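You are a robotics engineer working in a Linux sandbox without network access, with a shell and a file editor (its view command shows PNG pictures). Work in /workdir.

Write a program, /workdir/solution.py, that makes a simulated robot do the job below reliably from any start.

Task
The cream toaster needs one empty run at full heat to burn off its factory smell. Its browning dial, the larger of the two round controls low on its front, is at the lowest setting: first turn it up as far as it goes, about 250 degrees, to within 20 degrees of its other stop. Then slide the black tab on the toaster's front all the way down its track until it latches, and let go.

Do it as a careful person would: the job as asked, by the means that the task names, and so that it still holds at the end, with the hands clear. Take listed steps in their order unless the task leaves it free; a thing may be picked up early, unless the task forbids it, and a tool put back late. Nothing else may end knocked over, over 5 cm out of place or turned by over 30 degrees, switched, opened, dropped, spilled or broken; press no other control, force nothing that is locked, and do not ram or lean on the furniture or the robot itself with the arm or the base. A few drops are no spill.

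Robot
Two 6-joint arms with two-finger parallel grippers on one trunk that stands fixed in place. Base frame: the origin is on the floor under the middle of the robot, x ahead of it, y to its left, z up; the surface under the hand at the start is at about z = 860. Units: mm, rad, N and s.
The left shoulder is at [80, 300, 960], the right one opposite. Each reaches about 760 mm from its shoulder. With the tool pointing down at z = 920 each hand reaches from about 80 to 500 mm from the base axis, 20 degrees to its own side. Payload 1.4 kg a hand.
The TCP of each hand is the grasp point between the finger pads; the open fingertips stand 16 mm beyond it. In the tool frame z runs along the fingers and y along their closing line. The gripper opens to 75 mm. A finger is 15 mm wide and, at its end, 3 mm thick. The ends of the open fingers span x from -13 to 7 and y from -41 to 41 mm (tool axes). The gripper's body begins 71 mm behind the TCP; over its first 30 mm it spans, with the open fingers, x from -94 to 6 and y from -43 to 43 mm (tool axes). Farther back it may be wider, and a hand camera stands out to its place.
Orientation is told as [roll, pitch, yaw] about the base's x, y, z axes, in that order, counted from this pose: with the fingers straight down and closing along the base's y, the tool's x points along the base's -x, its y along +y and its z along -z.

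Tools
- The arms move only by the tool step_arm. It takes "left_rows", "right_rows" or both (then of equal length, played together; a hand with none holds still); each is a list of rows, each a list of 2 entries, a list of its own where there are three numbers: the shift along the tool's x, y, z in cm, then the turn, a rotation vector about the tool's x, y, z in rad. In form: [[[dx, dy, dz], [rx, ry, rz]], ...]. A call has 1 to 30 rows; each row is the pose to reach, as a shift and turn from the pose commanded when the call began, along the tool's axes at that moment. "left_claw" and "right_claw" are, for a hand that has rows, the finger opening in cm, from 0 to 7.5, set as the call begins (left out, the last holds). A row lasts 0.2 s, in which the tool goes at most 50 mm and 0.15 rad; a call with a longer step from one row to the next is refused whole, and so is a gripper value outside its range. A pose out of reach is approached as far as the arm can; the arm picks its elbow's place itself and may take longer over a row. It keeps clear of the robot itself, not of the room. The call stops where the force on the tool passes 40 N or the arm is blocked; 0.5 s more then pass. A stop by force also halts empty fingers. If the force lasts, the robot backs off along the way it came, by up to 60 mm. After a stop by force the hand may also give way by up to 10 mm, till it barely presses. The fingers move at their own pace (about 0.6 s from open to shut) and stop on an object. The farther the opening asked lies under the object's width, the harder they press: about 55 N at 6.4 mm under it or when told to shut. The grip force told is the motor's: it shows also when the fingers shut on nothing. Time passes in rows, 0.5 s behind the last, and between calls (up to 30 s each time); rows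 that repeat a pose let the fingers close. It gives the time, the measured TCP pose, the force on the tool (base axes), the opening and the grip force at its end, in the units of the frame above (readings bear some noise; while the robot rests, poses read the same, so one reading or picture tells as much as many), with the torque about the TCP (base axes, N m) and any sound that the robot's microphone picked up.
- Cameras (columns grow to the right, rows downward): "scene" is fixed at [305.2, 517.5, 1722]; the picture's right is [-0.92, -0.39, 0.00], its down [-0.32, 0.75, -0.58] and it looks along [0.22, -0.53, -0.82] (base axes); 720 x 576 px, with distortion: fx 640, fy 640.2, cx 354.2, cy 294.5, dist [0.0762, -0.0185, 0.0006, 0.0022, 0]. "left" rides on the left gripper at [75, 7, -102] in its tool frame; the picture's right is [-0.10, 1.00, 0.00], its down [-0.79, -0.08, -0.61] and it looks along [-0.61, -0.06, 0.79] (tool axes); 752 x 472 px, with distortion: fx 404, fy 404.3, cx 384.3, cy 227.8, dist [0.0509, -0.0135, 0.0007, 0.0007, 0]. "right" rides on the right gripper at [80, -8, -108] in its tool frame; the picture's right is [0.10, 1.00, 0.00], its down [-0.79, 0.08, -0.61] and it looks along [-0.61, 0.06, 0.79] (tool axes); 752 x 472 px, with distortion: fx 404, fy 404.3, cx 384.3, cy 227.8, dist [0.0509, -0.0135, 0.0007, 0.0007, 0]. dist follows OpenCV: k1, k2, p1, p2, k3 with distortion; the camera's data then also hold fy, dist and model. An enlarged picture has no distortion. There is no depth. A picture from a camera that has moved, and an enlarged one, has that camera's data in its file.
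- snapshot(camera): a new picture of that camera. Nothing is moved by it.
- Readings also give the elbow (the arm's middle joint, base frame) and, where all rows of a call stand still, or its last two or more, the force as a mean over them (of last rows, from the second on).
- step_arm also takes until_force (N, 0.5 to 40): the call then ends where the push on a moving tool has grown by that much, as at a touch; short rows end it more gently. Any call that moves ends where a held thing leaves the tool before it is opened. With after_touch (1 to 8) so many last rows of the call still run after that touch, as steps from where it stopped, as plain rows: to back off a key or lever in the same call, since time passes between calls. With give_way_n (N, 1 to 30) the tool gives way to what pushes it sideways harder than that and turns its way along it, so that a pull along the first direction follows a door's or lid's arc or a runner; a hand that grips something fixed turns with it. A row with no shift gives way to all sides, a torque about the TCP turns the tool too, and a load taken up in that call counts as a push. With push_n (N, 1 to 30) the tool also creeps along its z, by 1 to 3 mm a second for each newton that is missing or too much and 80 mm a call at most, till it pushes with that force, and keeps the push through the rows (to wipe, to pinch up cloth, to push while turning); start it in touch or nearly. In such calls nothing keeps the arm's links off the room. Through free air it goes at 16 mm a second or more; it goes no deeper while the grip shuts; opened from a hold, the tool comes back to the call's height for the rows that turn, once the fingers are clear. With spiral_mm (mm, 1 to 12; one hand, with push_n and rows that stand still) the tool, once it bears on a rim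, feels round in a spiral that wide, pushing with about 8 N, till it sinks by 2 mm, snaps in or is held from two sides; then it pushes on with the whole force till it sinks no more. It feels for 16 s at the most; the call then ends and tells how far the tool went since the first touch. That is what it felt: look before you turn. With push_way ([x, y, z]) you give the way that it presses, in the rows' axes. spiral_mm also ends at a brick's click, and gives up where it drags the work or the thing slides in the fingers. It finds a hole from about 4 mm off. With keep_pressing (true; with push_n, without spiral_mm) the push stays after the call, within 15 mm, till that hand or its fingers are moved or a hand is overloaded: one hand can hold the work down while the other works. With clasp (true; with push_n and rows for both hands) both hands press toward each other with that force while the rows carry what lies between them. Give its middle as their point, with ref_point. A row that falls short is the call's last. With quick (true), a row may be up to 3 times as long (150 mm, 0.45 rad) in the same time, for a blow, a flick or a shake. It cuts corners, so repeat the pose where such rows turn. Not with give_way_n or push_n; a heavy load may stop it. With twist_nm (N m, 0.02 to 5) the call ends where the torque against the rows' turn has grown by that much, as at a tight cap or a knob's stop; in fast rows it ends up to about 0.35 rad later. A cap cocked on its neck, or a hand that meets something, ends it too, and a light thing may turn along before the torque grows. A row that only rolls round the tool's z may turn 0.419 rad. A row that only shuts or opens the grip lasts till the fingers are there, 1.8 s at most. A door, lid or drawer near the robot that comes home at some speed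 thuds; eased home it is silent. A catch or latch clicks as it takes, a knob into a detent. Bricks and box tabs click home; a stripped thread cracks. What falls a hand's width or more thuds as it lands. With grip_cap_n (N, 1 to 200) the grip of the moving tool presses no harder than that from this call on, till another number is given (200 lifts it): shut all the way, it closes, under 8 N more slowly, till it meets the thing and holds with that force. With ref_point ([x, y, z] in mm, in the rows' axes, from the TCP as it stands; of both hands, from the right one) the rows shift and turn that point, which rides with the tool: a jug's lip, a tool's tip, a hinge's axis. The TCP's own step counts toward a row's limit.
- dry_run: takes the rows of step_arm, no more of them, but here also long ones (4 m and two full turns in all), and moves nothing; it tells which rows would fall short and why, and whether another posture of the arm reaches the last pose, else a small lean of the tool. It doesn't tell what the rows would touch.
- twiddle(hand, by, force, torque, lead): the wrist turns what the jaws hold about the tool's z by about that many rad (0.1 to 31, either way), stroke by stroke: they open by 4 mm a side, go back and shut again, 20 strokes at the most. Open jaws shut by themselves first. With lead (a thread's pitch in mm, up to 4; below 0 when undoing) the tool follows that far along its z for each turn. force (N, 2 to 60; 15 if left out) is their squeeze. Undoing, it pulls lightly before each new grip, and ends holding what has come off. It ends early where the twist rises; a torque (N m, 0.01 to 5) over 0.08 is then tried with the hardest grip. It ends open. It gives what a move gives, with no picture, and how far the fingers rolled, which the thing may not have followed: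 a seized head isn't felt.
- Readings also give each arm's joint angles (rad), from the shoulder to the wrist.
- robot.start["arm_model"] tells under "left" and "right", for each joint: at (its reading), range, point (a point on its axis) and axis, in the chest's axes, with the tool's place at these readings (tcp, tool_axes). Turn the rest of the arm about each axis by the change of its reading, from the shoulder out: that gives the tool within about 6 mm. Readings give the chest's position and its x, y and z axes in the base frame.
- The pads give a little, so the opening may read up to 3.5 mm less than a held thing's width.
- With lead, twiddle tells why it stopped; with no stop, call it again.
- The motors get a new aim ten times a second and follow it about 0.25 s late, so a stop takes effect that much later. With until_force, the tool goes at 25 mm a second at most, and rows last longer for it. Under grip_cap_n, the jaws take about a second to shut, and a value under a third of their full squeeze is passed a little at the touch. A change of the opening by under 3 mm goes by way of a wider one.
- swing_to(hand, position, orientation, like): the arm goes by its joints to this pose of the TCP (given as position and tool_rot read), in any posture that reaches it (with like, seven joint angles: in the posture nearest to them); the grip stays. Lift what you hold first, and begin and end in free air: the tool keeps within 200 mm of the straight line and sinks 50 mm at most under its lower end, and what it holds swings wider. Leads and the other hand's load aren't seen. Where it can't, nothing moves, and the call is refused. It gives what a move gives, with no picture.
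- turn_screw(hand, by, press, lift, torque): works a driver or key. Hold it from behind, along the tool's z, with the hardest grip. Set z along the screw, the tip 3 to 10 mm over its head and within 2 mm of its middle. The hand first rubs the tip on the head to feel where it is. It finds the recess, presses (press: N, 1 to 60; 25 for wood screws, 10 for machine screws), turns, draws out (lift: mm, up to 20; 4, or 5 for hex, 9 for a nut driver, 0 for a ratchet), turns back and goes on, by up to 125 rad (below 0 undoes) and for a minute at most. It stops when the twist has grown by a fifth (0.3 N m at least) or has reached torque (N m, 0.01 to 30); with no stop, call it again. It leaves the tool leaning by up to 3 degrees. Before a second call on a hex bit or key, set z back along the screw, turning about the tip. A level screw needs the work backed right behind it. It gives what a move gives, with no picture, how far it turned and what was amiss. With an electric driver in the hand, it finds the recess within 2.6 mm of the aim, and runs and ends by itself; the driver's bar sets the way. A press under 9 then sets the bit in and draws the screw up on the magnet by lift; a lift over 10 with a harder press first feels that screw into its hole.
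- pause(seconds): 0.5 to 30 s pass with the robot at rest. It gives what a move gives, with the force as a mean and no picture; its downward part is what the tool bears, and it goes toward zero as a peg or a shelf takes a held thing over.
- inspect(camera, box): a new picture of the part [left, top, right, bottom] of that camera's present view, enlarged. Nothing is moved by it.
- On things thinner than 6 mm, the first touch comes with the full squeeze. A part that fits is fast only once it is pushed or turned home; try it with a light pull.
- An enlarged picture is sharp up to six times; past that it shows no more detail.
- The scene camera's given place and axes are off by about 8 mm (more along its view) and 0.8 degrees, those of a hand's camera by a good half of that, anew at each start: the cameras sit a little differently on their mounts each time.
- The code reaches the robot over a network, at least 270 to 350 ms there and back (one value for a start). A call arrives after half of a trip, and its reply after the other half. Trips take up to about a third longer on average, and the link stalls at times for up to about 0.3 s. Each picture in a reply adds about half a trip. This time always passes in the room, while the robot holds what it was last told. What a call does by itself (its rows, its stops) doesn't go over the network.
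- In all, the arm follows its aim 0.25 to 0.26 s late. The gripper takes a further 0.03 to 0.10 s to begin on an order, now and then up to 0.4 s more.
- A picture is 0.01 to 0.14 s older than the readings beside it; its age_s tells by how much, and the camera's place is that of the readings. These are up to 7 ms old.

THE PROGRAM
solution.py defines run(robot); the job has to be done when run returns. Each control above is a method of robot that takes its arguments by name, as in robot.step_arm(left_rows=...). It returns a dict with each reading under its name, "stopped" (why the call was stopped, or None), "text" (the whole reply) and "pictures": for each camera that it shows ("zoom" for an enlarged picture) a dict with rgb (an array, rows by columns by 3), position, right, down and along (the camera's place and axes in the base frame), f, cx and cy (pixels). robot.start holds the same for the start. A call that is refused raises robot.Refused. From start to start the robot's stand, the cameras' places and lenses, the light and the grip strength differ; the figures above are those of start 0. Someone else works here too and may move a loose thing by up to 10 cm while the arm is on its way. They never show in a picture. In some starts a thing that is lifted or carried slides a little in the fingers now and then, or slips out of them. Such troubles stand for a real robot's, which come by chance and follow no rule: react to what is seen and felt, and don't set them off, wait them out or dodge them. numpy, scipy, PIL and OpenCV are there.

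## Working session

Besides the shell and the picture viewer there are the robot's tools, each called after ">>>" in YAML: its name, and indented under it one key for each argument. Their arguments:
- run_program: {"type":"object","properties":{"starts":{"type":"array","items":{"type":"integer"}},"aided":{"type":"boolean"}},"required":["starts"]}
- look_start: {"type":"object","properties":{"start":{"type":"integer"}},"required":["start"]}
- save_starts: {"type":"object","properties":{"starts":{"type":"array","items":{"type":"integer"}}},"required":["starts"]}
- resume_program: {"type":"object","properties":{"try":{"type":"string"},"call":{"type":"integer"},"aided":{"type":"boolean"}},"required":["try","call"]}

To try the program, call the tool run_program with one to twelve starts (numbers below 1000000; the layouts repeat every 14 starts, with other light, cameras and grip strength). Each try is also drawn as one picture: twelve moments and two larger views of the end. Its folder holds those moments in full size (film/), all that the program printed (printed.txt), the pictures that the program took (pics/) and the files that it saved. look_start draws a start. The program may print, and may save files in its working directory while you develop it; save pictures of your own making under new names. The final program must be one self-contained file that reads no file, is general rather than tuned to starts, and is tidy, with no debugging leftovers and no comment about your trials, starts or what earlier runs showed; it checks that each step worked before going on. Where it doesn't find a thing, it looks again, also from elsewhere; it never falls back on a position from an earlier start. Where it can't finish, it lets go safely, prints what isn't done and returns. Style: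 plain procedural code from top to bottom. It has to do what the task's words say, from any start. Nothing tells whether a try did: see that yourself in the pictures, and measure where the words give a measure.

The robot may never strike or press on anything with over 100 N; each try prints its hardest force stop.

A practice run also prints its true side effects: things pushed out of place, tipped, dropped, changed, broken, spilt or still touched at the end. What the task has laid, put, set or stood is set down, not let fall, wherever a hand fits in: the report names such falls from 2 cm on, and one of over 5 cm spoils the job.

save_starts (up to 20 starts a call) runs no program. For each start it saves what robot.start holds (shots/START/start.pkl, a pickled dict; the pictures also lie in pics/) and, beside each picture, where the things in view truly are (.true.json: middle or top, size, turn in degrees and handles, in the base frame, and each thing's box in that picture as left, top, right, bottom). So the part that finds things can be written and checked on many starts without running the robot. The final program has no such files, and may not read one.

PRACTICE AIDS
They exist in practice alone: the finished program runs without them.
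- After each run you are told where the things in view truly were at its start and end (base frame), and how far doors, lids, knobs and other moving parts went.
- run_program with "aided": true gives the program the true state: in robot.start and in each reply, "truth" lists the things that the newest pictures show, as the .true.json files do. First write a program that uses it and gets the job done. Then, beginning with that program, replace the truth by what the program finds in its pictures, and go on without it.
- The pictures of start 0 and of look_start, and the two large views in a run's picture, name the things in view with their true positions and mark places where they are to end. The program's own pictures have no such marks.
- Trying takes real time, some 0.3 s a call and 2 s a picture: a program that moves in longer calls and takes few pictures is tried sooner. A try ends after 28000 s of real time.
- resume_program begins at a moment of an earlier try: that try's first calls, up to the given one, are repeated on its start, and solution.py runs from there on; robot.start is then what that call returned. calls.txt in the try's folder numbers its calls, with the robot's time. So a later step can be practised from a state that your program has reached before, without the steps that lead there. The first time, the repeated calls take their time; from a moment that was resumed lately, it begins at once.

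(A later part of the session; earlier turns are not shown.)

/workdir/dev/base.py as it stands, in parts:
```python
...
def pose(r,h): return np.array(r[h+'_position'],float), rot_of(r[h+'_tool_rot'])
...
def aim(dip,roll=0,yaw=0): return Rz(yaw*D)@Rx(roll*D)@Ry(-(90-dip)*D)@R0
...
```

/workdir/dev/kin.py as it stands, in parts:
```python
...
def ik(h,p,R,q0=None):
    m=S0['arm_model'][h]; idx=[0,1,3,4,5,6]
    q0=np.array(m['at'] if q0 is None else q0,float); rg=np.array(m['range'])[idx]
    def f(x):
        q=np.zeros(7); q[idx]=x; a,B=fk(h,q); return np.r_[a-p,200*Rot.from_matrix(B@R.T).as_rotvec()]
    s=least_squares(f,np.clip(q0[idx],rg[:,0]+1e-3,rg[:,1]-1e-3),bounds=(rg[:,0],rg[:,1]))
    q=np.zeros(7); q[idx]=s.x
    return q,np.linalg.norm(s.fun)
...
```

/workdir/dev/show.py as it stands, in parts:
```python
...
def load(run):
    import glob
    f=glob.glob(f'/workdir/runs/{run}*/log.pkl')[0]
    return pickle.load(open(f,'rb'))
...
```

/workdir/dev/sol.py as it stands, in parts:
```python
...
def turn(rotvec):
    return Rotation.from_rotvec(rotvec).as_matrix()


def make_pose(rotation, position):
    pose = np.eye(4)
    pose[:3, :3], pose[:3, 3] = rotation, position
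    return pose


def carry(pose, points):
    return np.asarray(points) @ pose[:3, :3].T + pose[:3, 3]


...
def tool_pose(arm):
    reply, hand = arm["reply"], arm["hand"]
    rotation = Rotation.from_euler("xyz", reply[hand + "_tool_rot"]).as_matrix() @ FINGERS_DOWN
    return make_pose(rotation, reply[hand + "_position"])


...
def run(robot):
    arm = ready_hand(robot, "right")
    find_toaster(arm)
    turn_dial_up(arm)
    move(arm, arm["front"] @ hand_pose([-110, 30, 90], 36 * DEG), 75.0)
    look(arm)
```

```bash
cd /workdir; head -20 runs/006_start2/printed.txt
```

```text
  t7 apex [-246.3  -84.4  108.3] dip 41.0 roll -2.5 yaw 2.1 cam 123 w 75.0 g 0 F [ 1 -1  0] ptr -1 true 0.0 -0.0 front [677.8  53.8 899. ] 27/27 14/14 51/54 36/36 16/20
  t11 apex [-109.8   18.9   87.1] dip 36.4 roll -0.6 yaw 0.2 cam 90 w 75.0 g 0 F [-5 -4 -1] ptr 0 true 0.0 -0.0 front [681.5  58.1 902.6] 44/44 23/23 94/94 59/59 34/48
  t13 apex [-58.7  -1.9  19.6] dip 33.1 roll 18.9 yaw -0.9 cam 12 w 38.1 g 0 F [7 6 1] ptr 2 true 0.0 -0.0 front [678.6  52.9 901.7] 50/51 29/29 0/0 74/74 0/0
The dial is at 2 degrees.
  t17 apex [-17.9   2.4   0.1] dip 33.2 roll 18.9 yaw -1.7 cam -8 w 38.1 g 0 F [-11  -6   0] ptr 1 true 0.0 -0.0 front [679.5  51.2 901. ] 62/64 36/36 0/0 85/88 0/0
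  t27 apex [-1.7 -0.8 -1.5] dip 32.8 roll 19.9 yaw -0.3 cam -11 w 38.1 g 0 F [-2 -1 -2] ptr 0 true 0.3 -0.0 front [678.8  52.3 903. ] 52/71 40/40 0/0 95/98 0/0
  t33 apex [-1.9  4.  -2.3] dip 33.3 roll 62.0 yaw -0.0 cam -13 w 23.5 g 14 F [-2 -3  4] ptr 44 true 43.2 -0.0 front [675.6  52.3 903.2] 38/45 41/41 144/157 68/69 32/38
   text 34.7 ['heard: click'] None
  t39 apex [-26.4  -3.   12. ] dip 32.3 roll 21.0 yaw 0.8 cam 1 w 38.4 g 0 F [-7 -5  0] ptr 51 true 50.7 -0.0 front [677.8  54.7 901. ] 58/61 34/34 0/0 84/88 0/0
The dial is at 51 degrees.
  t43 apex [-17.6   2.8  -6.4] dip 33.5 roll 19.7 yaw -0.1 cam -14 w 38.4 g 0 F [-1 -2  0] ptr 51 true 50.7 -0.0 front [679.3  52.7 901.9] 62/64 36/36 0/0 78/81 0/0
  t46 apex [-2.5  1.6  0.3] dip 33.4 roll 20.9 yaw 0.9 cam -8 w 38.4 g 0 F [-13  -7  -1] ptr 50 true 50.7 -0.0 front [679.4  51.4 901.2] 53/71 40/40 0/0 96/100 0/0
  t52 apex [-1.1  0.6 -0.5] dip 34.3 roll 60.6 yaw -0.7 cam -9 w 23.5 g 13 F [-4 -2  3] ptr 94 true 94.7 -0.0 front [675.9  51.1 904. ] 35/45 42/42 147/160 67/70 32/38
   text 54.4 ['heard: click'] None
  t59 apex [-24.6  -3.4   9.4] dip 32.5 roll 20.9 yaw 0.7 cam -1 w 38.4 g 0 F [-1  0  1] ptr 101 true 100.7 -0.0 front [678.3  55.1 902. ] 58/62 35/35 0/0 86/88 0/0
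The dial is at 101 degrees.
  t61 apex [-16.    1.8   1.2] dip 33.1 roll 20.4 yaw 0.3 cam -7 w 38.4 g 0 F [-10  -6  -1] ptr 100 true 100.7 -0.0 front [678.5  53.6 900.9] 63/65 36/36 0/0 89/92 0/0
  t67 apex [-2.   0.7  0.1] dip 33.1 roll 20.3 yaw 0.4 cam -9 w 38.4 g 0 F [ 2  1 -1] ptr 101 true 100.7 -0.0 front [679.1  53.2 902.6] 52/71 40/40 0/0 98/101 0/0
  t73 apex [-0.8 -1.2  0.4] dip 33.5 roll 60.5 yaw -0.6 cam -9 w 23.5 g 12 F [2 0 2] ptr 140 true 140.0 -0.0 front [675.6  52.1 904.4] 34/45 42/42 145/160 84/87 34/41
   text 76.2 ['heard: click'] None
```

```bash
cd /workdir/dev; cat > tr.py <<'E'
import sol,sys,numpy as np
from show import *
from scipy.spatial.transform import Rotation as Rot
L=load(sys.argv[1]); t0,t1=float(sys.argv[2]),float(sys.argv[3]); front=None; h='right'
for n,k,r in L:
    if n=='look': front=k['front']; h=k['hand']
    if 'clock' in r and t0<=r['clock']<=t1 and front is not None:
        T=np.linalg.inv(front)@sol.tool_pose({'reply':r,'hand':h})
        row=k.get(h+'_rows',[[[0]*3,[0]*3]])[-1]
        print(n[:4],r['clock'],'apex',np.round(sol.carry(T,sol.TIP_UPPER),1),'d',np.round(T[:3,:3]@(np.array(row[0])*10+np.cross(row[1],sol.TIP_UPPER)),1),np.round(T[:3,:3]@row[1]/sol.DEG,1),'q',[round(x,3) for i,x in enumerate(r[h+'_joint angles']) if i!=2],'F',r[h+'_contact_force'],r[h+'_width'])
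E
python3 tr.py 006 76 104; python3 tr.py 006 13 27
```

```text
step 76.2 apex [-17.8  -4.8  -9.6] d [-21.3  -1.1   2. ] [-0.8  0.8  0.4] q [0.442, 0.969, 1.403, -0.532, 1.45, 1.19] F [6.0, 3.4, -2.5] 38.4
step 79.0 apex [-23.5  -1.2   4.5] d [-4.   1.1 -2.2] [-41.3  -0.7  -0.2] q [0.562, 0.962, 1.007, 0.155, 1.805, 0.648] F [-10.9, -6.9, -1.6] 38.4
look 79.0 apex [-26.5  -3.8   8.4] d [0. 0. 0.] [0. 0. 0.] q [0.562, 0.962, 1.007, 0.155, 1.805, 0.648] F [-10.9, -6.9, -1.6] 38.4
step 80.9 apex [-15.6  -1.7   1.4] d [12.5 -0.1 -8.5] [-0.4  0.3 -0.3] q [0.557, 1.033, 0.895, 0.201, 1.803, 0.641] F [-9.2, -5.5, -0.9] 38.4
step 82.2 apex [-15.    0.9  -0.1] d [-1.2  3.4 -1.4] [ 0.4  0.2 -0.2] q [0.56, 1.045, 0.878, 0.208, 1.806, 0.646] F [-2.3, -0.9, 1.0] 38.4
look 82.2 apex [-15.7   2.3  -0.8] d [0. 0. 0.] [0. 0. 0.] q [0.56, 1.045, 0.878, 0.208, 1.806, 0.646] F [-2.3, -0.9, 1.0] 38.4
step 84.1 apex [-15.6  -0.1  -3.9] d [ 0.7 -2.6 11.7] [ 0.4 -0.9  0.7] q [0.557, 1.045, 0.888, 0.199, 1.799, 0.639] F [6.0, 5.0, -0.4] 38.4
step 85.4 apex [-16.8  -1.5  -3.9] d [-0.1 -0.1  4.1] [ 0.4 -0.4 -0.7] q [0.557, 1.035, 0.908, 0.19, 1.803, 0.642] F [5.9, 2.3, -0.1] 38.4
step 86.9 apex [-1.   0.1  1.7] d [ 13.7  -0.4 -14.1] [-0.9  1.2  0.7] q [0.541, 1.119, 0.737, 0.265, 1.785, 0.632] F [-11.7, -6.0, -1.0] 38.4
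step 88.1 apex [-4.3 -1.3 -5.6] d [-3.3  1.3  6.8] [ 0.3 -0.1 -0.5] q [0.545, 1.117, 0.754, 0.271, 1.792, 0.639] F [4.6, 3.2, 0.2] 38.4
step 89.4 apex [-0.7  0.4  6.4] d [ 5.3  2.6 13.1] [ 0.5 -2.   0.4] q [0.543, 1.115, 0.728, 0.276, 1.791, 0.632] F [9.3, 6.0, 0.3] 38.2
step 90.7 apex [-1.4  1.8  5. ] d [ -2.9  -1.3 -12.6] [-0.2  1.1 -0.5] q [0.546, 1.114, 0.737, 0.265, 1.794, 0.634] F [7.8, 5.0, 2.0] 38.4
look 90.7 apex [-1.2  1.8  4.2] d [0. 0. 0.] [0. 0. 0.] q [0.546, 1.114, 0.737, 0.265, 1.794, 0.634] F [7.8, 5.0, 2.0] 38.4
step 92.6 apex [-1.6  0.2  1.7] d [-0.6 -2.2 -0.2] [ 0.   0.1 -0.5] q [0.546, 1.112, 0.745, 0.262, 1.799, 0.642] F [4.6, 2.4, 0.5] 38.4
step 93.9 apex [-4.6 -3.2 -9.4] d [-2.2 -1.6 -7.3] [-1.   0.8  0.6] q [0.545, 1.114, 0.771, 0.257, 1.798, 0.635] F [-3.9, -1.8, 0.0] 38.4
step 95.1 apex [-2.   1.6  5.3] d [2.  3.3 9.1] [ 0.9 -0.6 -0.3] q [0.548, 1.114, 0.728, 0.279, 1.799, 0.642] F [-7.3, -4.5, -0.3] 38.4
step 96.4 apex [-1.5  1.5  4. ] d [-0.4 -2.  -6.4] [-0.6  0.2  0.4] q [0.546, 1.112, 0.74, 0.262, 1.796, 0.637] F [4.1, 3.9, 4.1] 38.2
look 96.4 apex [-1.1  1.8  4.2] d [0. 0. 0.] [0. 0. 0.] q [0.546, 1.112, 0.74, 0.262, 1.796, 0.637] F [4.1, 3.9, 4.1] 38.2
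step 98.4 apex [ -4.7  -3.8 -12. ] d [-0.8 -1.2  2.7] [ 0.1 -0.2 -0.3] q [0.545, 1.114, 0.78, 0.253, 1.796, 0.635] F [-1.4, -0.2, -1.6] 38.4
step 99.6 apex [-2.3  0.5  6.4] d [ 1.8  3.7 12.5] [ 0.8 -0.9 -0.2] q [0.548, 1.107, 0.738, 0.278, 1.805, 0.637] F [0.2, -0.5, -0.5] 38.4
step 101.1 apex [-2.9 -0.2 -5.4] d [ -2.6  -1.6 -23.3] [-0.5  1.7  0.6] q [0.546, 1.112, 0.771, 0.246, 1.796, 0.639] F [-13.8, -9.1, -0.6] 38.4
step 102.6 apex [-0.9  2.9 11.6] d [ 1.7  0.1 20.3] [ 0.3 -1.4 -0.4] q [0.546, 1.108, 0.723, 0.279, 1.796, 0.637] F [-13.6, -8.6, -1.0] 38.4
look 102.6 apex [-0.5  2.7 13.1] d [0. 0. 0.] [0. 0. 0.] q [0.546, 1.108, 0.723, 0.279, 1.796, 0.637] F [-13.6, -8.6, -1.0] 38.4
step 13.2 apex [-61.5  -7.9  19.1] d [ 51.   -2.3 -69.2] [20.8 -3.3 -0.5] q [0.607, 0.827, 1.197, 0.113, 1.881, 0.686] F [7.2, 6.0, 1.3] 38.1
look 13.2 apex [-58.7  -1.9  19.6] d [0. 0. 0.] [0. 0. 0.] q [0.607, 0.827, 1.197, 0.113, 1.881, 0.686] F [7.2, 6.0, 1.3] 38.1
step 16.0 apex [-16.1   0.1   5.8] d [ 43.8   2.1 -18.2] [-0.3 -0.3  1.2] q [0.565, 1.011, 0.937, 0.159, 1.838, 0.658] F [-1.4, 0.5, -0.3] 38.1
step 17.3 apex [-17.    0.4  -0.6] d [-0.1  0.5 -5.7] [ 0.   0.9 -0.4] q [0.565, 1.028, 0.913, 0.188, 1.831, 0.663] F [-11.4, -6.0, 0.1] 38.1
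look 17.3 apex [-17.9   2.4   0.1] d [0. 0. 0.] [0. 0. 0.] q [0.565, 1.028, 0.913, 0.188, 1.831, 0.663] F [-11.4, -6.0, 0.1] 38.1
step 19.2 apex [-19.6  -1.6  -4.5] d [ 1.  -1.6 16. ] [ 0.4 -1.6  1.5] q [0.559, 1.016, 0.953, 0.162, 1.817, 0.641] F [9.8, 6.5, -0.8] 38.1
step 20.5 apex [-18.1  -1.3  -3.2] d [ 2.4  0.4 -6. ] [ 0.5  0.4 -0.4] q [0.557, 1.016, 0.951, 0.157, 1.812, 0.644] F [-3.0, -2.1, -1.2] 38.1
step 21.7 apex [-0.   3.1 20.5] d [14.9  1.2  3.2] [-0.5 -0.4  0.3] q [0.545, 1.072, 0.787, 0.22, 1.801, 0.637] F [-10.9, -6.2, -0.4] 38.1
step 23.6 apex [ -5.   -3.5 -16.8] d [ -8.1  -8.  -33.8] [-2.2  3.2 -0.8] q [0.545, 1.124, 0.775, 0.253, 1.806, 0.632] F [-3.1, -1.4, 1.3] 38.1
step 25.5 apex [ -4.6  -1.3 -10. ] d [ 2.2  6.9 31.6] [ 2.5 -2.7  0.6] q [0.545, 1.108, 0.792, 0.234, 1.799, 0.637] F [14.1, 8.8, -0.9] 38.1
step 26.8 apex [-2.3  0.5  0.4] d [ 4.4  2.1 15.5] [ 0.5 -1.8 -0.3] q [0.546, 1.1, 0.787, 0.229, 1.806, 0.639] F [-1.5, -1.0, -1.8] 38.1
look 26.8 apex [-1.7 -0.8 -1.5] d [0. 0. 0.] [0. 0. 0.] q [0.546, 1.1, 0.787, 0.229, 1.806, 0.639] F [-1.5, -1.0, -1.8] 38.1
```

```bash
cd /workdir/dev; cat > tq.py <<'E'
import sol,sys,numpy as np
from show import *
from kin import ik,pose
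def joints(run,h='right'):
    L=load(run); S=pickle.load(open('/workdir/shots/%s/start.pkl'%run.split('start')[1],'rb')); aim=sol.tool_pose({'reply':S,'hand':h}); out=[]
    for n,k,r in L:
        if n=='step_arm':
            row=k[h+'_rows'][-1]; aim=aim@sol.make_pose(sol.turn(row[1]),np.array(row[0])*10)
            qm=np.array(r[h+'_joint angles']); a,_=ik(h,*pose(r,h),qm); b,_=ik(h,aim[:3,3],aim[:3,:3],qm); i=[0,1,3,4,5,6]
            out.append((r['clock'],a[i],b[i],len(k[h+'_rows']),r[h+'_width'],r[h+'_contact_force']))
    return out
if __name__=='__main__':
    o=joints(sys.argv[1])
    for p,c in zip(o,o[1:]):
        if float(sys.argv[2])<=c[0]<=float(sys.argv[3]): print(c[0],c[3],'dcmd',np.round(1000*(c[2]-p[2])).astype(int),'dq',np.round(1000*(c[1]-p[1])).astype(int),'cmd-q',np.round(1000*(c[2]-c[1])).astype(int),c[5])
E
python3 tq.py 006_start2 5 47;  python3 tq.py 006_start2 78 104
```

```text
7.1 14 dcmd [ 791  -74   61 -438  560  595] dq [ 791  -93   75 -438  563  598] cmd-q [ 2  4 -6 -2  2  0] [0.6, -1.0, 0.3]
10.7 10 dcmd [  -53   912 -1340   275   -12   -41] dq [  -45   848 -1256   281    -5   -28] cmd-q [ -5  68 -90  -8  -5 -13] [-4.6, -3.5, -1.1]
13.2 5 dcmd [-138 -248  862 -811 -238  136] dq [-144 -246  870 -846 -247  112] cmd-q [  0  66 -98  26   4  11] [7.2, 6.0, 1.3]
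16.0 6 dcmd [ -43  229 -349  106  -49  -41] dq [ -41  183 -260   46  -40  -28] cmd-q [  -1  112 -188   86   -5   -2] [-1.4, 0.5, -0.3]
17.3 2 dcmd [  1  23 -34  27   2  12] dq [ -1  16 -22  26  -9   5] cmd-q [   0  118 -200   87    5    4] [-11.4, -6.0, 0.1]
19.2 2 dcmd [ -9 -52  65 -50 -23 -27] dq [ -5 -12  38 -23 -10 -22] cmd-q [  -4   78 -173   60   -7   -1] [9.8, 6.5, -0.8]
20.5 2 dcmd [ -2  26 -30   8  -2  11] dq [-3  1 -3 -5 -7  3] cmd-q [  -3  103 -200   74   -2    7] [-3.0, -2.1, -1.2]
21.7 2 dcmd [ -11  131 -266  129   -8  -17] dq [ -12   54 -160   60   -9   -7] cmd-q [  -1  180 -305  143   -1   -3] [-10.9, -6.2, -0.4]
23.6 5 dcmd [ 2 33 18 19 11  4] dq [  1  52 -11  33   5  -3] cmd-q [   0  161 -277  128    4    4] [-3.1, -1.4, 1.3]
25.5 4 dcmd [  1 -58  39 -43 -11   8] dq [ -1 -15  15 -17  -9   3] cmd-q [   2  118 -252  102    2    8] [14.1, 8.8, -0.9]
26.8 2 dcmd [  1   2 -40   6  11  -3] dq [  2 -10  -5  -6   8   3] cmd-q [   1  130 -287  115    5    2] [-1.5, -1.0, -1.8]
28.7 2 dcmd [ 0 11 26  1 -5  0] dq [ -3   1  15 -16  -9  -3] cmd-q [   4  139 -276  132   10    5] [-9.1, -3.9, -0.9]
29.7 1 dcmd [0 0 0 0 0 0] dq [ 2 -1  2 -3 -1  0] cmd-q [   1  141 -278  135   10    5] [-1.1, -0.8, -0.1]
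32.8 11 dcmd [ -96 -124  627 -824 -337  563] dq [-101  -72  474 -695 -343  557] cmd-q [   6   88 -126    6   16   11] [-2.1, -3.0, 4.2]
34.7 1 dcmd [0 0 0 0 0 0] dq [-1 -2  3 -8  3  4] cmd-q [   6   90 -129   14   13    6] [-5.0, -2.3, 2.3]
36.4 3 dcmd [ 12 -88 142 -35   5   0] dq [  8 -46 128 -71   5   2] cmd-q [  10   48 -115   50   13    4] [7.0, 2.4, -3.0]
39.3 10 dcmd [ 105   44 -464  740  339 -562] dq [ 110  -26 -394  711  344 -556] cmd-q [   5  118 -184   79    8   -1] [-6.7, -5.1, -0.2]
41.6 3 dcmd [ -10  106 -171   80  -16    2] dq [  -5   95 -135   59  -12   -3] cmd-q [   0  130 -221  100    4    4] [5.0, 2.9, 0.5]
42.9 2 dcmd [  2 -47  55 -35  11   7] dq [ 2  0  5 -1  6  4] cmd-q [   0   83 -171   66   10    7] [-1.1, -1.5, -0.4]
44.9 2 dcmd [ -7 -15  12  -7  -6 -14] dq [ -7 -17  22 -14  -2  -9] cmd-q [   0   85 -181   73    5    3] [12.3, 8.5, 0.1]
46.4 3 dcmd [ -12  187 -331  168  -20    0] dq [ -12   82 -160   75  -16   -3] cmd-q [   0  190 -351  167    2    5] [-12.7, -6.7, -0.9]
79.0 10 dcmd [ 113   54 -462  710  350 -548] dq [ 119   -7 -395  689  354 -544] cmd-q [   5  104 -170   68    8   -2] [-10.9, -6.9, -1.6]
80.9 2 dcmd [  -9   97 -160   71   -2   -4] dq [  -5   71 -109   44   -2   -8] cmd-q [   1  131 -221   96    8    2] [-9.2, -5.5, -0.9]
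82.2 2 dcmd [ 5  7 -9  4  3 11] dq [  4  14 -21  10   4   8] cmd-q [   3  124 -209   90    7    5] [-2.3, -0.9, 1.0]
84.1 2 dcmd [ -8 -39  46 -29 -14 -12] dq [-4 -1 13 -8 -6 -7] cmd-q [  -1   86 -175   69   -1    0] [6.0, 5.0, -0.4]
85.4 2 dcmd [  2 -11  11  -5  11  11] dq [  0 -10  19  -9   4   3] cmd-q [   1   85 -183   73    6    8] [5.9, 2.3, -0.1]
86.9 3 dcmd [ -14  182 -322  162  -21  -18] dq [ -15   81 -168   73  -21  -10] cmd-q [   2  186 -337  162    6    0] [-11.7, -6.0, -1.0]
88.1 2 dcmd [  5 -41  57 -17  11  11] dq [ 4  1 12  8  9  7] cmd-q [   4  144 -292  137    7    5] [4.6, 3.2, 0.2]
89.4 2 dcmd [ -1  13 -49  -1   1 -12] dq [ -2  -4 -21   0  -3  -9] cmd-q [   5  161 -321  136   11    2] [9.3, 6.0, 0.3]
90.7 2 dcmd [  2  -7  48 -20   4  11] dq [ 3  1  4 -5  4  3] cmd-q [   4  153 -276  121   11   10] [7.8, 5.0, 2.0]
92.6 2 dcmd [ -1 -18  35 -14   5   5] dq [ 0 -2 11 -4  5 10] cmd-q [   3  137 -252  111   11    6] [4.6, 2.4, 0.5]
93.9 2 dcmd [  0   3   9   4  -6 -14] dq [-1 -1 30 -8 -3 -7] cmd-q [   4  142 -274  124    8   -1] [-3.9, -1.8, 0.0]
95.1 2 dcmd [  2  21 -66  31   3  11] dq [  3   1 -43  21   4   6] cmd-q [   3  162 -297  133    7    4] [-7.3, -4.5, -0.3]
96.4 2 dcmd [ -2 -10  40 -24  -4 -11] dq [ -1  -1  10 -13  -5  -5] cmd-q [   2  153 -266  122    8   -2] [4.1, 3.9, 4.1]
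98.4 2 dcmd [  0 -25  43 -20   5   3] dq [ -2  -1  44 -15   1  -2] cmd-q [   4  128 -268  117   12    2] [-1.4, -0.2, -1.6]
99.6 2 dcmd [  3  13 -62  31   4   7] dq [  3  -6 -43  25   7   1] cmd-q [   4  148 -287  123    8    8] [0.2, -0.5, -0.5]
101.1 3 dcmd [ -2  17  36 -25 -17  -2] dq [ -1   8  26 -26  -8   3] cmd-q [   3  157 -277  124   -1    4] [-13.8, -9.1, -0.6]
102.6 3 dcmd [  0 -16 -29  22  11  -2] dq [  1  -6 -40  27   1  -2] cmd-q [   2  148 -266  119   10    4] [-13.6, -8.6, -1.0]
```

```bash
cd /workdir && cat dev/sol.py
```

```text
"""Turn the toaster's browning dial up to its stop, then slide its lever down till it latches.

The hand camera does all the finding. It is first placed against the fingertips that it sees.
Each later picture is matched to an outline model of the toaster's front, and every goal is
given in the frame of that front, so that the errors of the arm's readings drop out.

Units are mm and rad; poses are 4 x 4 matrices. The front's frame has its origin at the foot of
the dial, x into the toaster, y to the left and z up.
"""
import itertools

import cv2
import numpy as np
from scipy.ndimage import map_coordinates
from scipy.spatial.transform import Rotation

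DEG = np.pi / 180
X, Y, Z = np.eye(3)

# The toaster's front.
DIAL_RADIUS, DIAL_HEIGHT, DIAL_RANGE = 11.6, 11.4, 250 * DEG
BUTTON_Y = 60.0
TAB_MIDDLE = np.array([-13.7, 30.0, 119.7])
TAB_HALF = np.array([11.0, 16.7, 5.2])
TAB_TRAVEL = 76.0

# The hand, in its tool frame.
FINGERS_DOWN = np.diag([-1.0, 1.0, -1.0])
TIP_LOWER = np.array([7.0, 0.0, 16.0])      # the fingertip's corner on the camera's side
TIP_UPPER = np.array([-4.5, 0.0, 16.0])     # its other corner
TIP_EXTRA = 3.1                             # the tips' middles are this much wider apart than the pads
JOINT_LAG = np.array([3.5, 14.0, 11.0, 8.0, 7.0, 7.0]) / 1000   # what friction keeps each joint behind

# The fingers slant down at the dial so that the camera clears the counter. Between these rolls
# the top of the hand clears the tab and its side clears the counter.
DIAL_DIP = 33 * DEG
ROLL_FROM, ROLL_TO = 20 * DEG, 62 * DEG
DIAL_OPENING = 38.0
LEVER_DIP = 38 * DEG


class Trouble(Exception):
    """A step did not work."""


# ---------------------------------------------------------------- geometry

def turn(rotvec):
    return Rotation.from_rotvec(rotvec).as_matrix()


def make_pose(rotation, position):
    pose = np.eye(4)
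    pose[:3, :3], pose[:3, 3] = rotation, position
    return pose


def carry(pose, points):
    return np.asarray(points) @ pose[:3, :3].T + pose[:3, 3]


def gap(start, goal):
    """The shift and the rotation vector that lead from one pose to another."""
    return np.r_[goal[:3, 3] - start[:3, 3], Rotation.from_matrix(goal[:3, :3] @ start[:3, :3].T).as_rotvec()]


def shifted(pose, step):
    return make_pose(turn(step[3:]) @ pose[:3, :3], pose[:3, 3] + step[:3])


def hand_pose(place, dip, roll=0.0, yaw=0.0, point=(0, 0, 0)):
    """The pose that has this point of the hand at the place, the fingers ahead and dipped."""
    rotation = turn(yaw * Z) @ turn(roll * X) @ turn((dip - np.pi / 2) * Y) @ FINGERS_DOWN
    return make_pose(rotation, np.asarray(place, float) - rotation @ point)


# ---------------------------------------------------------------- moving

def tool_pose(arm):
    reply, hand = arm["reply"], arm["hand"]
    rotation = Rotation.from_euler("xyz", reply[hand + "_tool_rot"]).as_matrix() @ FINGERS_DOWN
    return make_pose(rotation, reply[hand + "_position"])


def opening_of(arm):
    return arm["reply"][arm["hand"] + "_width"]


def jacobian(arm):
    """How the tool shifts and turns with each joint, at the present readings."""
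    model = arm["robot"].start["arm_model"][arm["hand"]]
    angles = arm["reply"][arm["hand"] + "_joint angles"]
    link, joints = np.eye(4), []
    for angle, at, point, axis in zip(angles, model["at"], model["point"], model["axis"]):
        if any(axis):
            joints.append((carry(link, point), link[:3, :3] @ axis))
            rotation = turn((angle - at) * np.array(axis))
            link = link @ make_pose(rotation, point - rotation @ point)
    tcp = carry(link, model["tcp"])
    return np.array([np.r_[np.cross(axis, tcp - point), axis] for point, axis in joints]).T


def follow(arm, poses, opening=None, **options):
    """Play the poses as the rows of one call."""
    hand, back = arm["hand"], np.linalg.inv(arm["aim"])
    steps = [back @ pose for pose in poses]
    options[hand + "_rows"] = [[(step[:3, 3] / 10).tolist(), Rotation.from_matrix(step[:3, :3]).as_rotvec().tolist()]
                               for step in steps]
    if opening is not None:
        options[hand + "_claw"] = opening / 10
    arm["reply"] = arm["robot"].step_arm(**options)
    arm["aim"] = poses[-1]
    if arm["reply"]["stopped"]:
        arm["aim"] = tool_pose(arm)
        raise Trouble("the arm stopped: %s" % arm["reply"]["stopped"])


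def move(arm, goal, opening=None, stride=20.0, **options):
    """Go straight to a pose, by about stride mm a row."""
    start = arm["aim"]
    step = gap(start, goal)
    count = int(np.clip(np.ceil(max(np.linalg.norm(step[:3]) / stride, np.linalg.norm(step[3:]) / 0.08)), 2, 30))
    follow(arm, [shifted(start, step * k / count) for k in range(1, count + 1)], opening, **options)


def set_fingers(arm, opening, force=200):
    follow(arm, [arm["aim"]], opening, grip_cap_n=force)


def settle(arm, goal, within=1.0, tries=4):
    """Bring the readings onto a near goal in free air, leading each joint by its friction."""
    for _ in range(tries):
        here = tool_pose(arm)
        miss = gap(here, goal)
        if np.linalg.norm(miss[:3]) < within and np.linalg.norm(miss[3:]) < 1.2 * DEG:
            return
        rates = jacobian(arm)
        wanted = np.linalg.solve(rates, miss)
        lead = np.clip(np.linalg.solve(rates, gap(here, arm["aim"])), -2 * JOINT_LAG, 2 * JOINT_LAG)
        arm["aim"] = shifted(here, rates @ lead)
        way = np.sign(wanted)
        lead = np.where(np.abs(wanted) > 0.0015, way * np.maximum(way * lead, 0.8 * JOINT_LAG), 0.5 * lead)
        move(arm, shifted(goal, rates @ lead), stride=8.0)


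# ---------------------------------------------------------------- pictures

def take_picture(arm):
    picture = dict(arm["robot"].snapshot(camera=arm["hand"])["pictures"][arm["hand"]])
    picture["grey"] = cv2.GaussianBlur(np.asarray(picture["rgb"], np.float32).mean(axis=2), (0, 0), 0.7)
    picture["matrix"] = np.array([[picture["f"], 0, picture["cx"]],
                                  [0, picture.get("fy", picture["f"]), picture["cy"]], [0, 0, 1]])
    picture["dist"] = np.asarray(picture.get("dist", np.zeros(5)), float)
    return picture


def project(picture, points):
    """The pixels of points given in the camera's frame."""
    slopes = np.clip(points[:, :2] / np.maximum(points[:, 2:], 1.0), -1.5, 1.5)
    return cv2.projectPoints(np.c_[slopes, np.ones(len(slopes))], np.zeros(3), np.zeros(3),
                             picture["matrix"], picture["dist"])[0][:, 0]


def rays(picture, pixels):
    slopes = cv2.undistortPoints(np.array(pixels, float)[:, None], picture["matrix"], picture["dist"])[:, 0]
    return np.c_[slopes, np.ones(len(slopes))]


def sample(image, pixels, outside=np.nan):
    return map_coordinates(image, [pixels[..., 1], pixels[..., 0]], order=1, cval=outside)


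def find_tip(picture, near, down):
    """The pixel at the end of the dark finger near a pixel, or None if it does not stand out."""
    left, top = np.round(near).astype(int) - 48
    patch = picture["grey"][max(top, 0):top + 100, max(left, 0):left + 96]
    if patch.shape != (100, 96):
        return None
    patch = np.clip(cv2.resize(patch, None, fx=4, fy=4, interpolation=cv2.INTER_CUBIC), 0, 255).astype(np.uint8)
    count, labels = cv2.connectedComponents(cv2.threshold(patch, 0, 1, cv2.THRESH_BINARY_INV | cv2.THRESH_OTSU)[1])
    if count < 2:
        return None
    rows, columns = np.nonzero(labels == 1 + np.bincount(labels[-1], minlength=count)[1:].argmax())
    pixels = (np.c_[columns, rows] + 0.5) / 4 - 0.5 + [left, top]
    depth = pixels @ down - (pixels @ down).min()
    end = depth < 2.5
    if rows.min() == 0 or not 30 < np.sum(depth < 10) / 16 < 150:
        return None
    return pixels[end].mean(axis=0) - down * depth[end].mean()


def camera_on_hand(arm, picture):
    """The camera's pose in the tool frame, from where it sees the two open fingertips, or None."""
    axes = Rotation.from_matrix(np.array([picture["right"], picture["down"], picture["along"]]).T).as_matrix()
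    given = np.linalg.inv(tool_pose(arm)) @ make_pose(axes, picture["position"])
    apart = opening_of(arm) + TIP_EXTRA
    expected = project(picture, carry(np.linalg.inv(given), [TIP_LOWER - Y * apart / 2, TIP_LOWER + Y * apart / 2]))
    across = (expected[1] - expected[0]) / np.linalg.norm(expected[1] - expected[0])
    tips = [find_tip(picture, near, np.array([-across[1], across[0]])) for near in expected]
    if any(tip is None for tip in tips):
        return None
    ways = rays(picture, tips) @ given[:3, :3].T
    ways /= np.linalg.norm(ways[:, [0, 2]], axis=1)[:, None]
    place = TIP_LOWER - ways.mean(axis=0) * apart / (ways[1, 1] - ways[0, 1])
    if abs(ways[0, 0] - ways[1, 0]) > 0.015 or np.linalg.norm(place - given[:3, 3]) > 35:
        return None
    return make_pose(given[:3, :3], place)


def hand_mask(arm, picture):
    """Where the hand's own fingers and body hide the view."""
    pad = opening_of(arm) / 2
    sections = [(17, -6, 8, 3.5), (-10, -27, 10, 9), (-57, -95, 16, 28)]     # z, x from, x to, thickness
    solids = [list(itertools.product([-95, 16], [-70, 70], [-55, -80]))]
    for side, pair in itertools.product([-1, 1], [sections[:2], sections[1:]]):
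        solids.append([(x, side * y, z) for z, x0, x1, thick in pair for x in (x0, x1) for y in (pad, pad + thick)])
    mask = np.zeros(picture["grey"].shape, np.uint8)
    for solid in solids:
        corners = project(picture, carry(np.linalg.inv(arm["eye"]), solid))
        cv2.fillConvexPoly(mask, cv2.convexHull(np.round(corners).astype(np.int32)), 1)
    return cv2.dilate(mask, np.ones((5, 5), np.uint8)) > 0


# ---------------------------------------------------------------- the outline model

def knob_points(y, radius, height, bevel, foot):
    angles = np.linspace(0, 2 * np.pi, 48, endpoint=False)
    rings = [(foot, radius)] + [(bevel * (1 - np.sin(a)) - height, radius - bevel * (1 - np.cos(a)))
                                for a in np.linspace(0, np.pi / 2, 4)]
    return np.array([(x, y + r * np.cos(a), r * np.sin(a)) for x, r in rings for a in angles])


def tab_points(slide):
    bevel = 3.6
    ways = np.array([way for way in itertools.product([0, 0.45, 1], repeat=3) if max(way) == 1])
    corner = TAB_HALF - bevel + bevel * ways / np.linalg.norm(ways, axis=1)[:, None]
    return np.vstack([corner * signs for signs in itertools.product([-1, 1], repeat=3)]) + TAB_MIDDLE - slide * Z


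def front_parts(slide=None):
    """The front's dark parts as convex clouds of points; the tab only if its slide is known."""
    across = np.linspace(-55, 55, 23)
    parts = {
        "dial": knob_points(0, DIAL_RADIUS, DIAL_HEIGHT, 4.2, 0.0),
        "button": knob_points(BUTTON_Y, 6.3, 2.8, 0.1, 0.8),
        "track": np.array([(x + deep, 30 + side, z) for x, z in [(-1.4, 34.5), (-0.5, 115)]
                           for side in (-3.45, 3.45) for deep in (0, 3)]),
        "base": np.c_[2.85 * (across / 50) ** 4, 30 + across, np.full(23, -21.4)],
    }
    if slide is not None:
        parts["tab"] = tab_points(slide)
    return parts


def outline(picture, view, parts):
    """Points along the parts' outlines in this view: their places, outward normals and part names."""
    places, normals, names = [], [], []
    for name, cloud in parts.items():
        pixels = project(picture, carry(view, cloud))
        if name == "base":
            chain = np.arange(len(cloud))[::-1]
        else:
            chain = cv2.convexHull(pixels.astype(np.float32), returnPoints=False).ravel()
            chain = np.r_[chain, chain[0]]
        edges = np.diff(pixels[chain], axis=0)
        lengths = np.linalg.norm(edges, axis=1) + 1e-9
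        ends = np.cumsum(lengths)
        stops = np.arange(1.5, ends[-1], 3.0)
        k = np.searchsorted(ends, stops)
        rest = ((ends[k] - stops) / lengths[k])[:, None]
        places.append(cloud[chain[k]] * rest + cloud[chain[k + 1]] * (1 - rest))
        normals.append(edges[k, ::-1] * [1, -1] / lengths[k, None])
        names += [name] * len(stops)
    places, normals, names = np.vstack(places), np.vstack(normals), np.array(names)
    pixels = project(picture, carry(view, places))
    free = sample(picture["hidden"].astype(np.float32), pixels + 2 * normals, outside=1.0) == 0
    return places[free], pixels[free], normals[free], names[free]


def edge_offsets(picture, pixels, normals, reach):
    """How far along each normal the picture steps from dark to bright; NaN where it does not."""
    along = np.arange(-reach - 2.5, reach + 2.6, 0.5)
    grey = np.where(picture["hidden"], np.nan, picture["grey"])
    lines = sample(grey, pixels[:, None] + normals[:, None] * along[:, None])
    slope = np.nan_to_num(lines[:, 2:] - lines[:, :-2])
    steps = lines[:, 10:] > 1.6 * lines[:, :-10] + 5
    score = slope[:, 4:-4] * steps * (1 - 0.4 * np.abs(along[5:-5]) / reach)
    row, best = np.arange(len(lines)), score.argmax(axis=1) + 4
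    before, peak, after = slope[row, best - 1], slope[row, best], slope[row, best + 1]
    fraction = np.clip(0.5 * (before - after) / np.minimum(before - 2 * peak + after, -1e-6), -1, 1)
    return np.where(score.max(axis=1) > 3, along[best + 1] + 0.5 * fraction, np.nan)


def slide_onto_edges(picture, view, parts, reach=45):
    """Shift the view across the picture to where its outlines meet the most edges."""
    _, pixels, normals, _ = outline(picture, view, parts)
    smooth = cv2.GaussianBlur(np.log(picture["grey"] + 10), (0, 0), 2.5)
    free = cv2.dilate(picture["hidden"].astype(np.uint8), np.ones((5, 5), np.uint8)) == 0
    down, right = (np.pad(slope * free, reach) for slope in np.gradient(smooth))
    score = np.zeros((2 * reach + 1, 2 * reach + 1))
    for (u, v), normal in zip(pixels.astype(int), normals):
        window = np.s_[v:v + 2 * reach + 1, u:u + 2 * reach + 1]
        if right[window].shape == score.shape:
            score += np.clip(normal[0] * right[window] + normal[1] * down[window], 0, 0.08)
    v, u = np.array(np.unravel_index(score.argmax(), score.shape)) - reach
    return shifted(view, np.r_[np.array([u, v, 0]) * view[2, 3] / picture["f"], 0, 0, 0])


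def fit_view(picture, view, parts, doubt):
    """Refine the front's pose in the camera's frame; doubt is how far its rotation may be off."""
    first = view
    stiffness = np.diag(np.r_[[1 / 30] * 3, [1 / doubt] * 3] ** 2)
    for reach in (14, 11, 8, 6, 4, 3, 2, 2):
        places, pixels, normals, _ = outline(picture, view, parts)
        offsets = edge_offsets(picture, pixels, normals, reach)
        found = np.isfinite(offsets)
        points, normals, offsets = carry(view, places[found]), normals[found], offsets[found]
        rates = picture["f"] / points[:, 2:] * np.c_[normals, -(normals * points[:, :2]).sum(axis=1) / points[:, 2]]
        rates = np.c_[rates, np.cross(points - view[:3, 3], rates)]
        step = np.zeros(6)
        for scale in (reach, reach / 2, reach / 3, reach / 4):
            weighted = rates.T / (1 + ((offsets - rates @ step) / scale) ** 2) / 4
            step = np.linalg.solve(weighted @ rates + stiffness, weighted @ offsets + stiffness @ gap(view, first))
        view = shifted(view, step)
    return view


def agreement(picture, view, parts):
    """For each part, how many points of its outline lie on an edge, and how many are in sight."""
    _, pixels, normals, names = outline(picture, view, parts)
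    met = np.abs(edge_offsets(picture, pixels, normals, 2)) < 1.3
    return {name: (int(met[names == name].sum()), int((names == name).sum())) for name in parts}


def is_match(counts, needed):
    met, seen = np.sum(list(counts.values()), axis=0)
    return met > 0.65 * seen and all(counts[name][0] >= max(7, 0.5 * counts[name][1]) for name in needed)


def round_spots(picture):
    """The middles and diameters of dark round spots on a bright ground."""
    ground = cv2.morphologyEx(picture["grey"], cv2.MORPH_CLOSE, np.ones((71, 71), np.uint8))
    spots = []
    for share in (0.35, 0.48, 0.6):
        dark = ((picture["grey"] < share * ground) & ~picture["hidden"]).astype(np.uint8)
        for contour in cv2.findContours(dark, cv2.RETR_LIST, cv2.CHAIN_APPROX_NONE)[0]:
            middle, radius = cv2.minEnclosingCircle(contour)
            area = cv2.contourArea(contour)
            is_new = all(np.linalg.norm(other - middle) > 3 for other, _ in spots)
            if 3 < radius < 40 and area > 0.55 * np.pi * radius ** 2 and is_new:
                spots.append((np.array(middle), 2 * np.sqrt(area / np.pi) + 1))
    return spots


def detect_front(picture, up, parts):
    """The front's pose in the camera's frame from any pair of spots like dial and button, or None."""
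    best, most = None, 0
    for (dial, large), (button, small) in itertools.permutations(round_spots(picture), 2):
        if not (1.35 < large / small < 2.8 and 1.6 < np.linalg.norm(button - dial) / large < 3.3):
            continue
        to_dial, to_button = rays(picture, [dial, button])
        normal = np.cross(to_dial, to_button) / np.linalg.norm(np.cross(to_dial, to_button))
        if normal @ up < 0.7:
            continue
        ahead = (to_dial + to_button) / np.linalg.norm(to_dial + to_button)
        for yaw in (0, -25 * DEG, 25 * DEG):
            left = np.cross(normal, turn(yaw * normal) @ ahead)
            inward = np.cross(left, up) / np.linalg.norm(np.cross(left, up))
            depth = np.linalg.lstsq(np.c_[-to_dial, to_button], BUTTON_Y * left + 4 * inward, rcond=None)[0][0]
            view = make_pose(np.c_[inward, left, np.cross(inward, left)], depth * to_dial + 5 * inward)
            view = fit_view(picture, view, parts, 15 * DEG)
            counts = agreement(picture, view, parts)
            met, seen = np.sum(list(counts.values()), axis=0)
            if is_match(counts, ["dial", "button", "track"]) and view[:3, 2] @ up > 0.95 and met / seen > most:
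                best, most = view, met / seen
    return best


def look(arm):
    """Take a picture and bring the front's pose up to date; tells whether the front was found."""
    picture = take_picture(arm)
    picture["hidden"] = hand_mask(arm, picture)
    camera = tool_pose(arm) @ arm["eye"]
    parts, view = front_parts(arm["slide"]), None
    if arm["front"] is not None:
        expected = np.linalg.inv(camera) @ arm["front"]
        for guess in (slide_onto_edges(picture, expected, parts), expected):
            guess = fit_view(picture, guess, parts, 1.5 * DEG)
            if is_match(agreement(picture, guess, parts), ["dial"]):
                view = guess
                break
    if view is None:
        view = detect_front(picture, camera[2, :3], parts)
    if view is None:
        return False
    arm.update(front=camera @ view, picture=picture, view=view)
    return True


def must_look(arm):
    if not look(arm) and not look(arm):
        raise Trouble("the toaster's front is not where it was expected")


def pointer_angle(arm):
    """The clockwise angle from upright of the dial's white mark in the last picture, or None."""
    angles = np.arange(-50, 310) * DEG
    angle, radius, side = np.meshgrid(angles, np.linspace(3.5, 8.0, 6), [-2.6, -0.5, 0.5, 2.6], indexing="ij")
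    face = np.stack([np.full(angle.shape, -DIAL_HEIGHT), side * np.cos(angle) - radius * np.sin(angle),
                     side * np.sin(angle) + radius * np.cos(angle)], axis=-1)
    pixels = project(arm["picture"], carry(arm["view"], face.reshape(-1, 3)))
    grey = sample(arm["picture"]["grey"], pixels, outside=0.0).reshape(angle.shape)
    ridge = grey[..., 1:3].mean(axis=2) - grey[..., [0, 3]].max(axis=2)
    score = np.sort(ridge, axis=1)[:, :4].mean(axis=1)
    if score.max() < max(8.0, 0.25 * np.median(grey)):
        return None
    return float(angles[score.argmax()])


def tab_slide(arm):
    """How far down its track the tab is in the last picture, or None."""
    slides, shares = np.arange(-2, TAB_TRAVEL + 3, 0.5), []
    for slide in slides:
        met, seen = agreement(arm["picture"], arm["view"], {"tab": tab_points(slide)})["tab"]
        shares.append(met / max(seen, 25))
    if max(shares) < 0.45:
        return None
    return float(slides[np.array(shares) > 0.9 * max(shares)].mean())


def on_front(arm, point):
    """Where a point of the hand is in the front's frame."""
    return carry(np.linalg.inv(arm["front"]) @ tool_pose(arm), point)


# ---------------------------------------------------------------- the job

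def ready_hand(robot, hand):
    """Lift a hand over the bare counter and place its camera by its fingertips."""
    arm = {"robot": robot, "hand": hand, "reply": robot.start, "front": None, "slide": 0.0}
    arm["aim"] = arm["home"] = tool_pose(arm)
    x, y, z = arm["home"][:3, 3]
    move(arm, shifted(arm["home"], np.r_[0, 0, 60, 0, 0, 0]), 75.0)
    for ahead, share, dip in [(20, 1.0, 78), (20, 0.6, 78), (40, 0.8, 88), (0, 0.4, 68)]:
        move(arm, hand_pose([x + ahead, share * y, z + 80], dip * DEG))
        arm["eye"] = camera_on_hand(arm, take_picture(arm))
        if arm["eye"] is not None:
            return arm
    raise Trouble("the fingertips could not be made out")


def find_toaster(arm):
    """Look along the counter till the toaster's front is seen, then look at it from near by."""
    x, y, z = arm["home"][:3, 3]
    arm["front"] = None
    for share, rise, dip, yaw in [(0.1, 130, 42, 0), (-0.3, 150, 42, 0), (0.6, 150, 42, 0),
                                  (0.1, 100, 36, -25), (0.1, 100, 36, 20), (-0.1, 200, 50, 0)]:
        move(arm, hand_pose([x + 20, share * y, z + rise], dip * DEG, yaw=yaw * DEG), 75.0)
        if look(arm):
            move(arm, arm["front"] @ hand_pose([-110, 30, 90], 36 * DEG))
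            if look(arm):
                return
    raise Trouble("the toaster was not found")


def at_dial(arm, back, roll):
    """The pose with the fingertips on the dial's axis, so far back from the toaster's front."""
    return arm["front"] @ hand_pose([-back, 0, 0], DIAL_DIP, roll, point=TIP_UPPER)


def grip_dial(arm, roll, force):
    """From in front of the dial, put the fingertips beside it and grip it."""
    settle(arm, at_dial(arm, 16, roll), within=2.0, tries=2)
    must_look(arm)
    settle(arm, at_dial(arm, 16, roll), within=2.5, tries=2)
    for _ in range(3):
        settle(arm, at_dial(arm, 2.5, roll))
        must_look(arm)
        depth, across, above = turn(-roll * X) @ on_front(arm, TIP_UPPER)
        if depth > -4.0 and abs(across) < 3.5 and abs(above) < 2.5:
            break
    else:
        raise Trouble("the fingers did not get round the dial")
    move(arm, tool_pose(arm), 0.0, grip_cap_n=force)
    set_fingers(arm, 0.0, force)
    if abs(opening_of(arm) - 2 * DIAL_RADIUS + 1) > 3.5:
        raise Trouble("the fingers did not close on the dial")


def turn_about_dial(arm, angle):
    """Roll the hand clockwise about the dial's axis."""
    held = np.linalg.inv(arm["front"]) @ tool_pose(arm)
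    angles = np.linspace(0, angle, int(np.ceil(angle / (4 * DEG))) + 1)[1:]
    follow(arm, [arm["front"] @ make_pose(turn(a * X), np.zeros(3)) @ held for a in angles])


def back_off(arm, back):
    """Draw the hand straight away from the toaster's front."""
    distance = back + on_front(arm, TIP_UPPER)[0]
    if distance > 0:
        move(arm, shifted(tool_pose(arm), np.r_[-distance * arm["front"][:3, 0], 0, 0, 0]), stride=10.0)


def turn_dial_up(arm):
    move(arm, arm["front"] @ hand_pose([-50, 0, 15], DIAL_DIP, ROLL_FROM, point=TIP_UPPER), DIAL_OPENING)
    must_look(arm)
    angle = pointer_angle(arm)
    for _ in range(10):
        print("The dial is at %.0f degrees." % (angle / DEG))
        if angle > DIAL_RANGE - 4 * DEG:
            return
        stroke = min(ROLL_TO - ROLL_FROM, DIAL_RANGE - angle + 6 * DEG)
        grip_dial(arm, ROLL_FROM, 15)
        turn_about_dial(arm, stroke)
        must_look(arm)
        set_fingers(arm, DIAL_OPENING)
        back_off(arm, 20)
        move(arm, at_dial(arm, 24, ROLL_FROM))
        must_look(arm)
        angle = pointer_angle(arm)


def run(robot):
    arm = ready_hand(robot, "right")
    find_toaster(arm)
    turn_dial_up(arm)
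    move(arm, arm["front"] @ hand_pose([-110, 30, 90], 36 * DEG), 75.0)
    look(arm)
```

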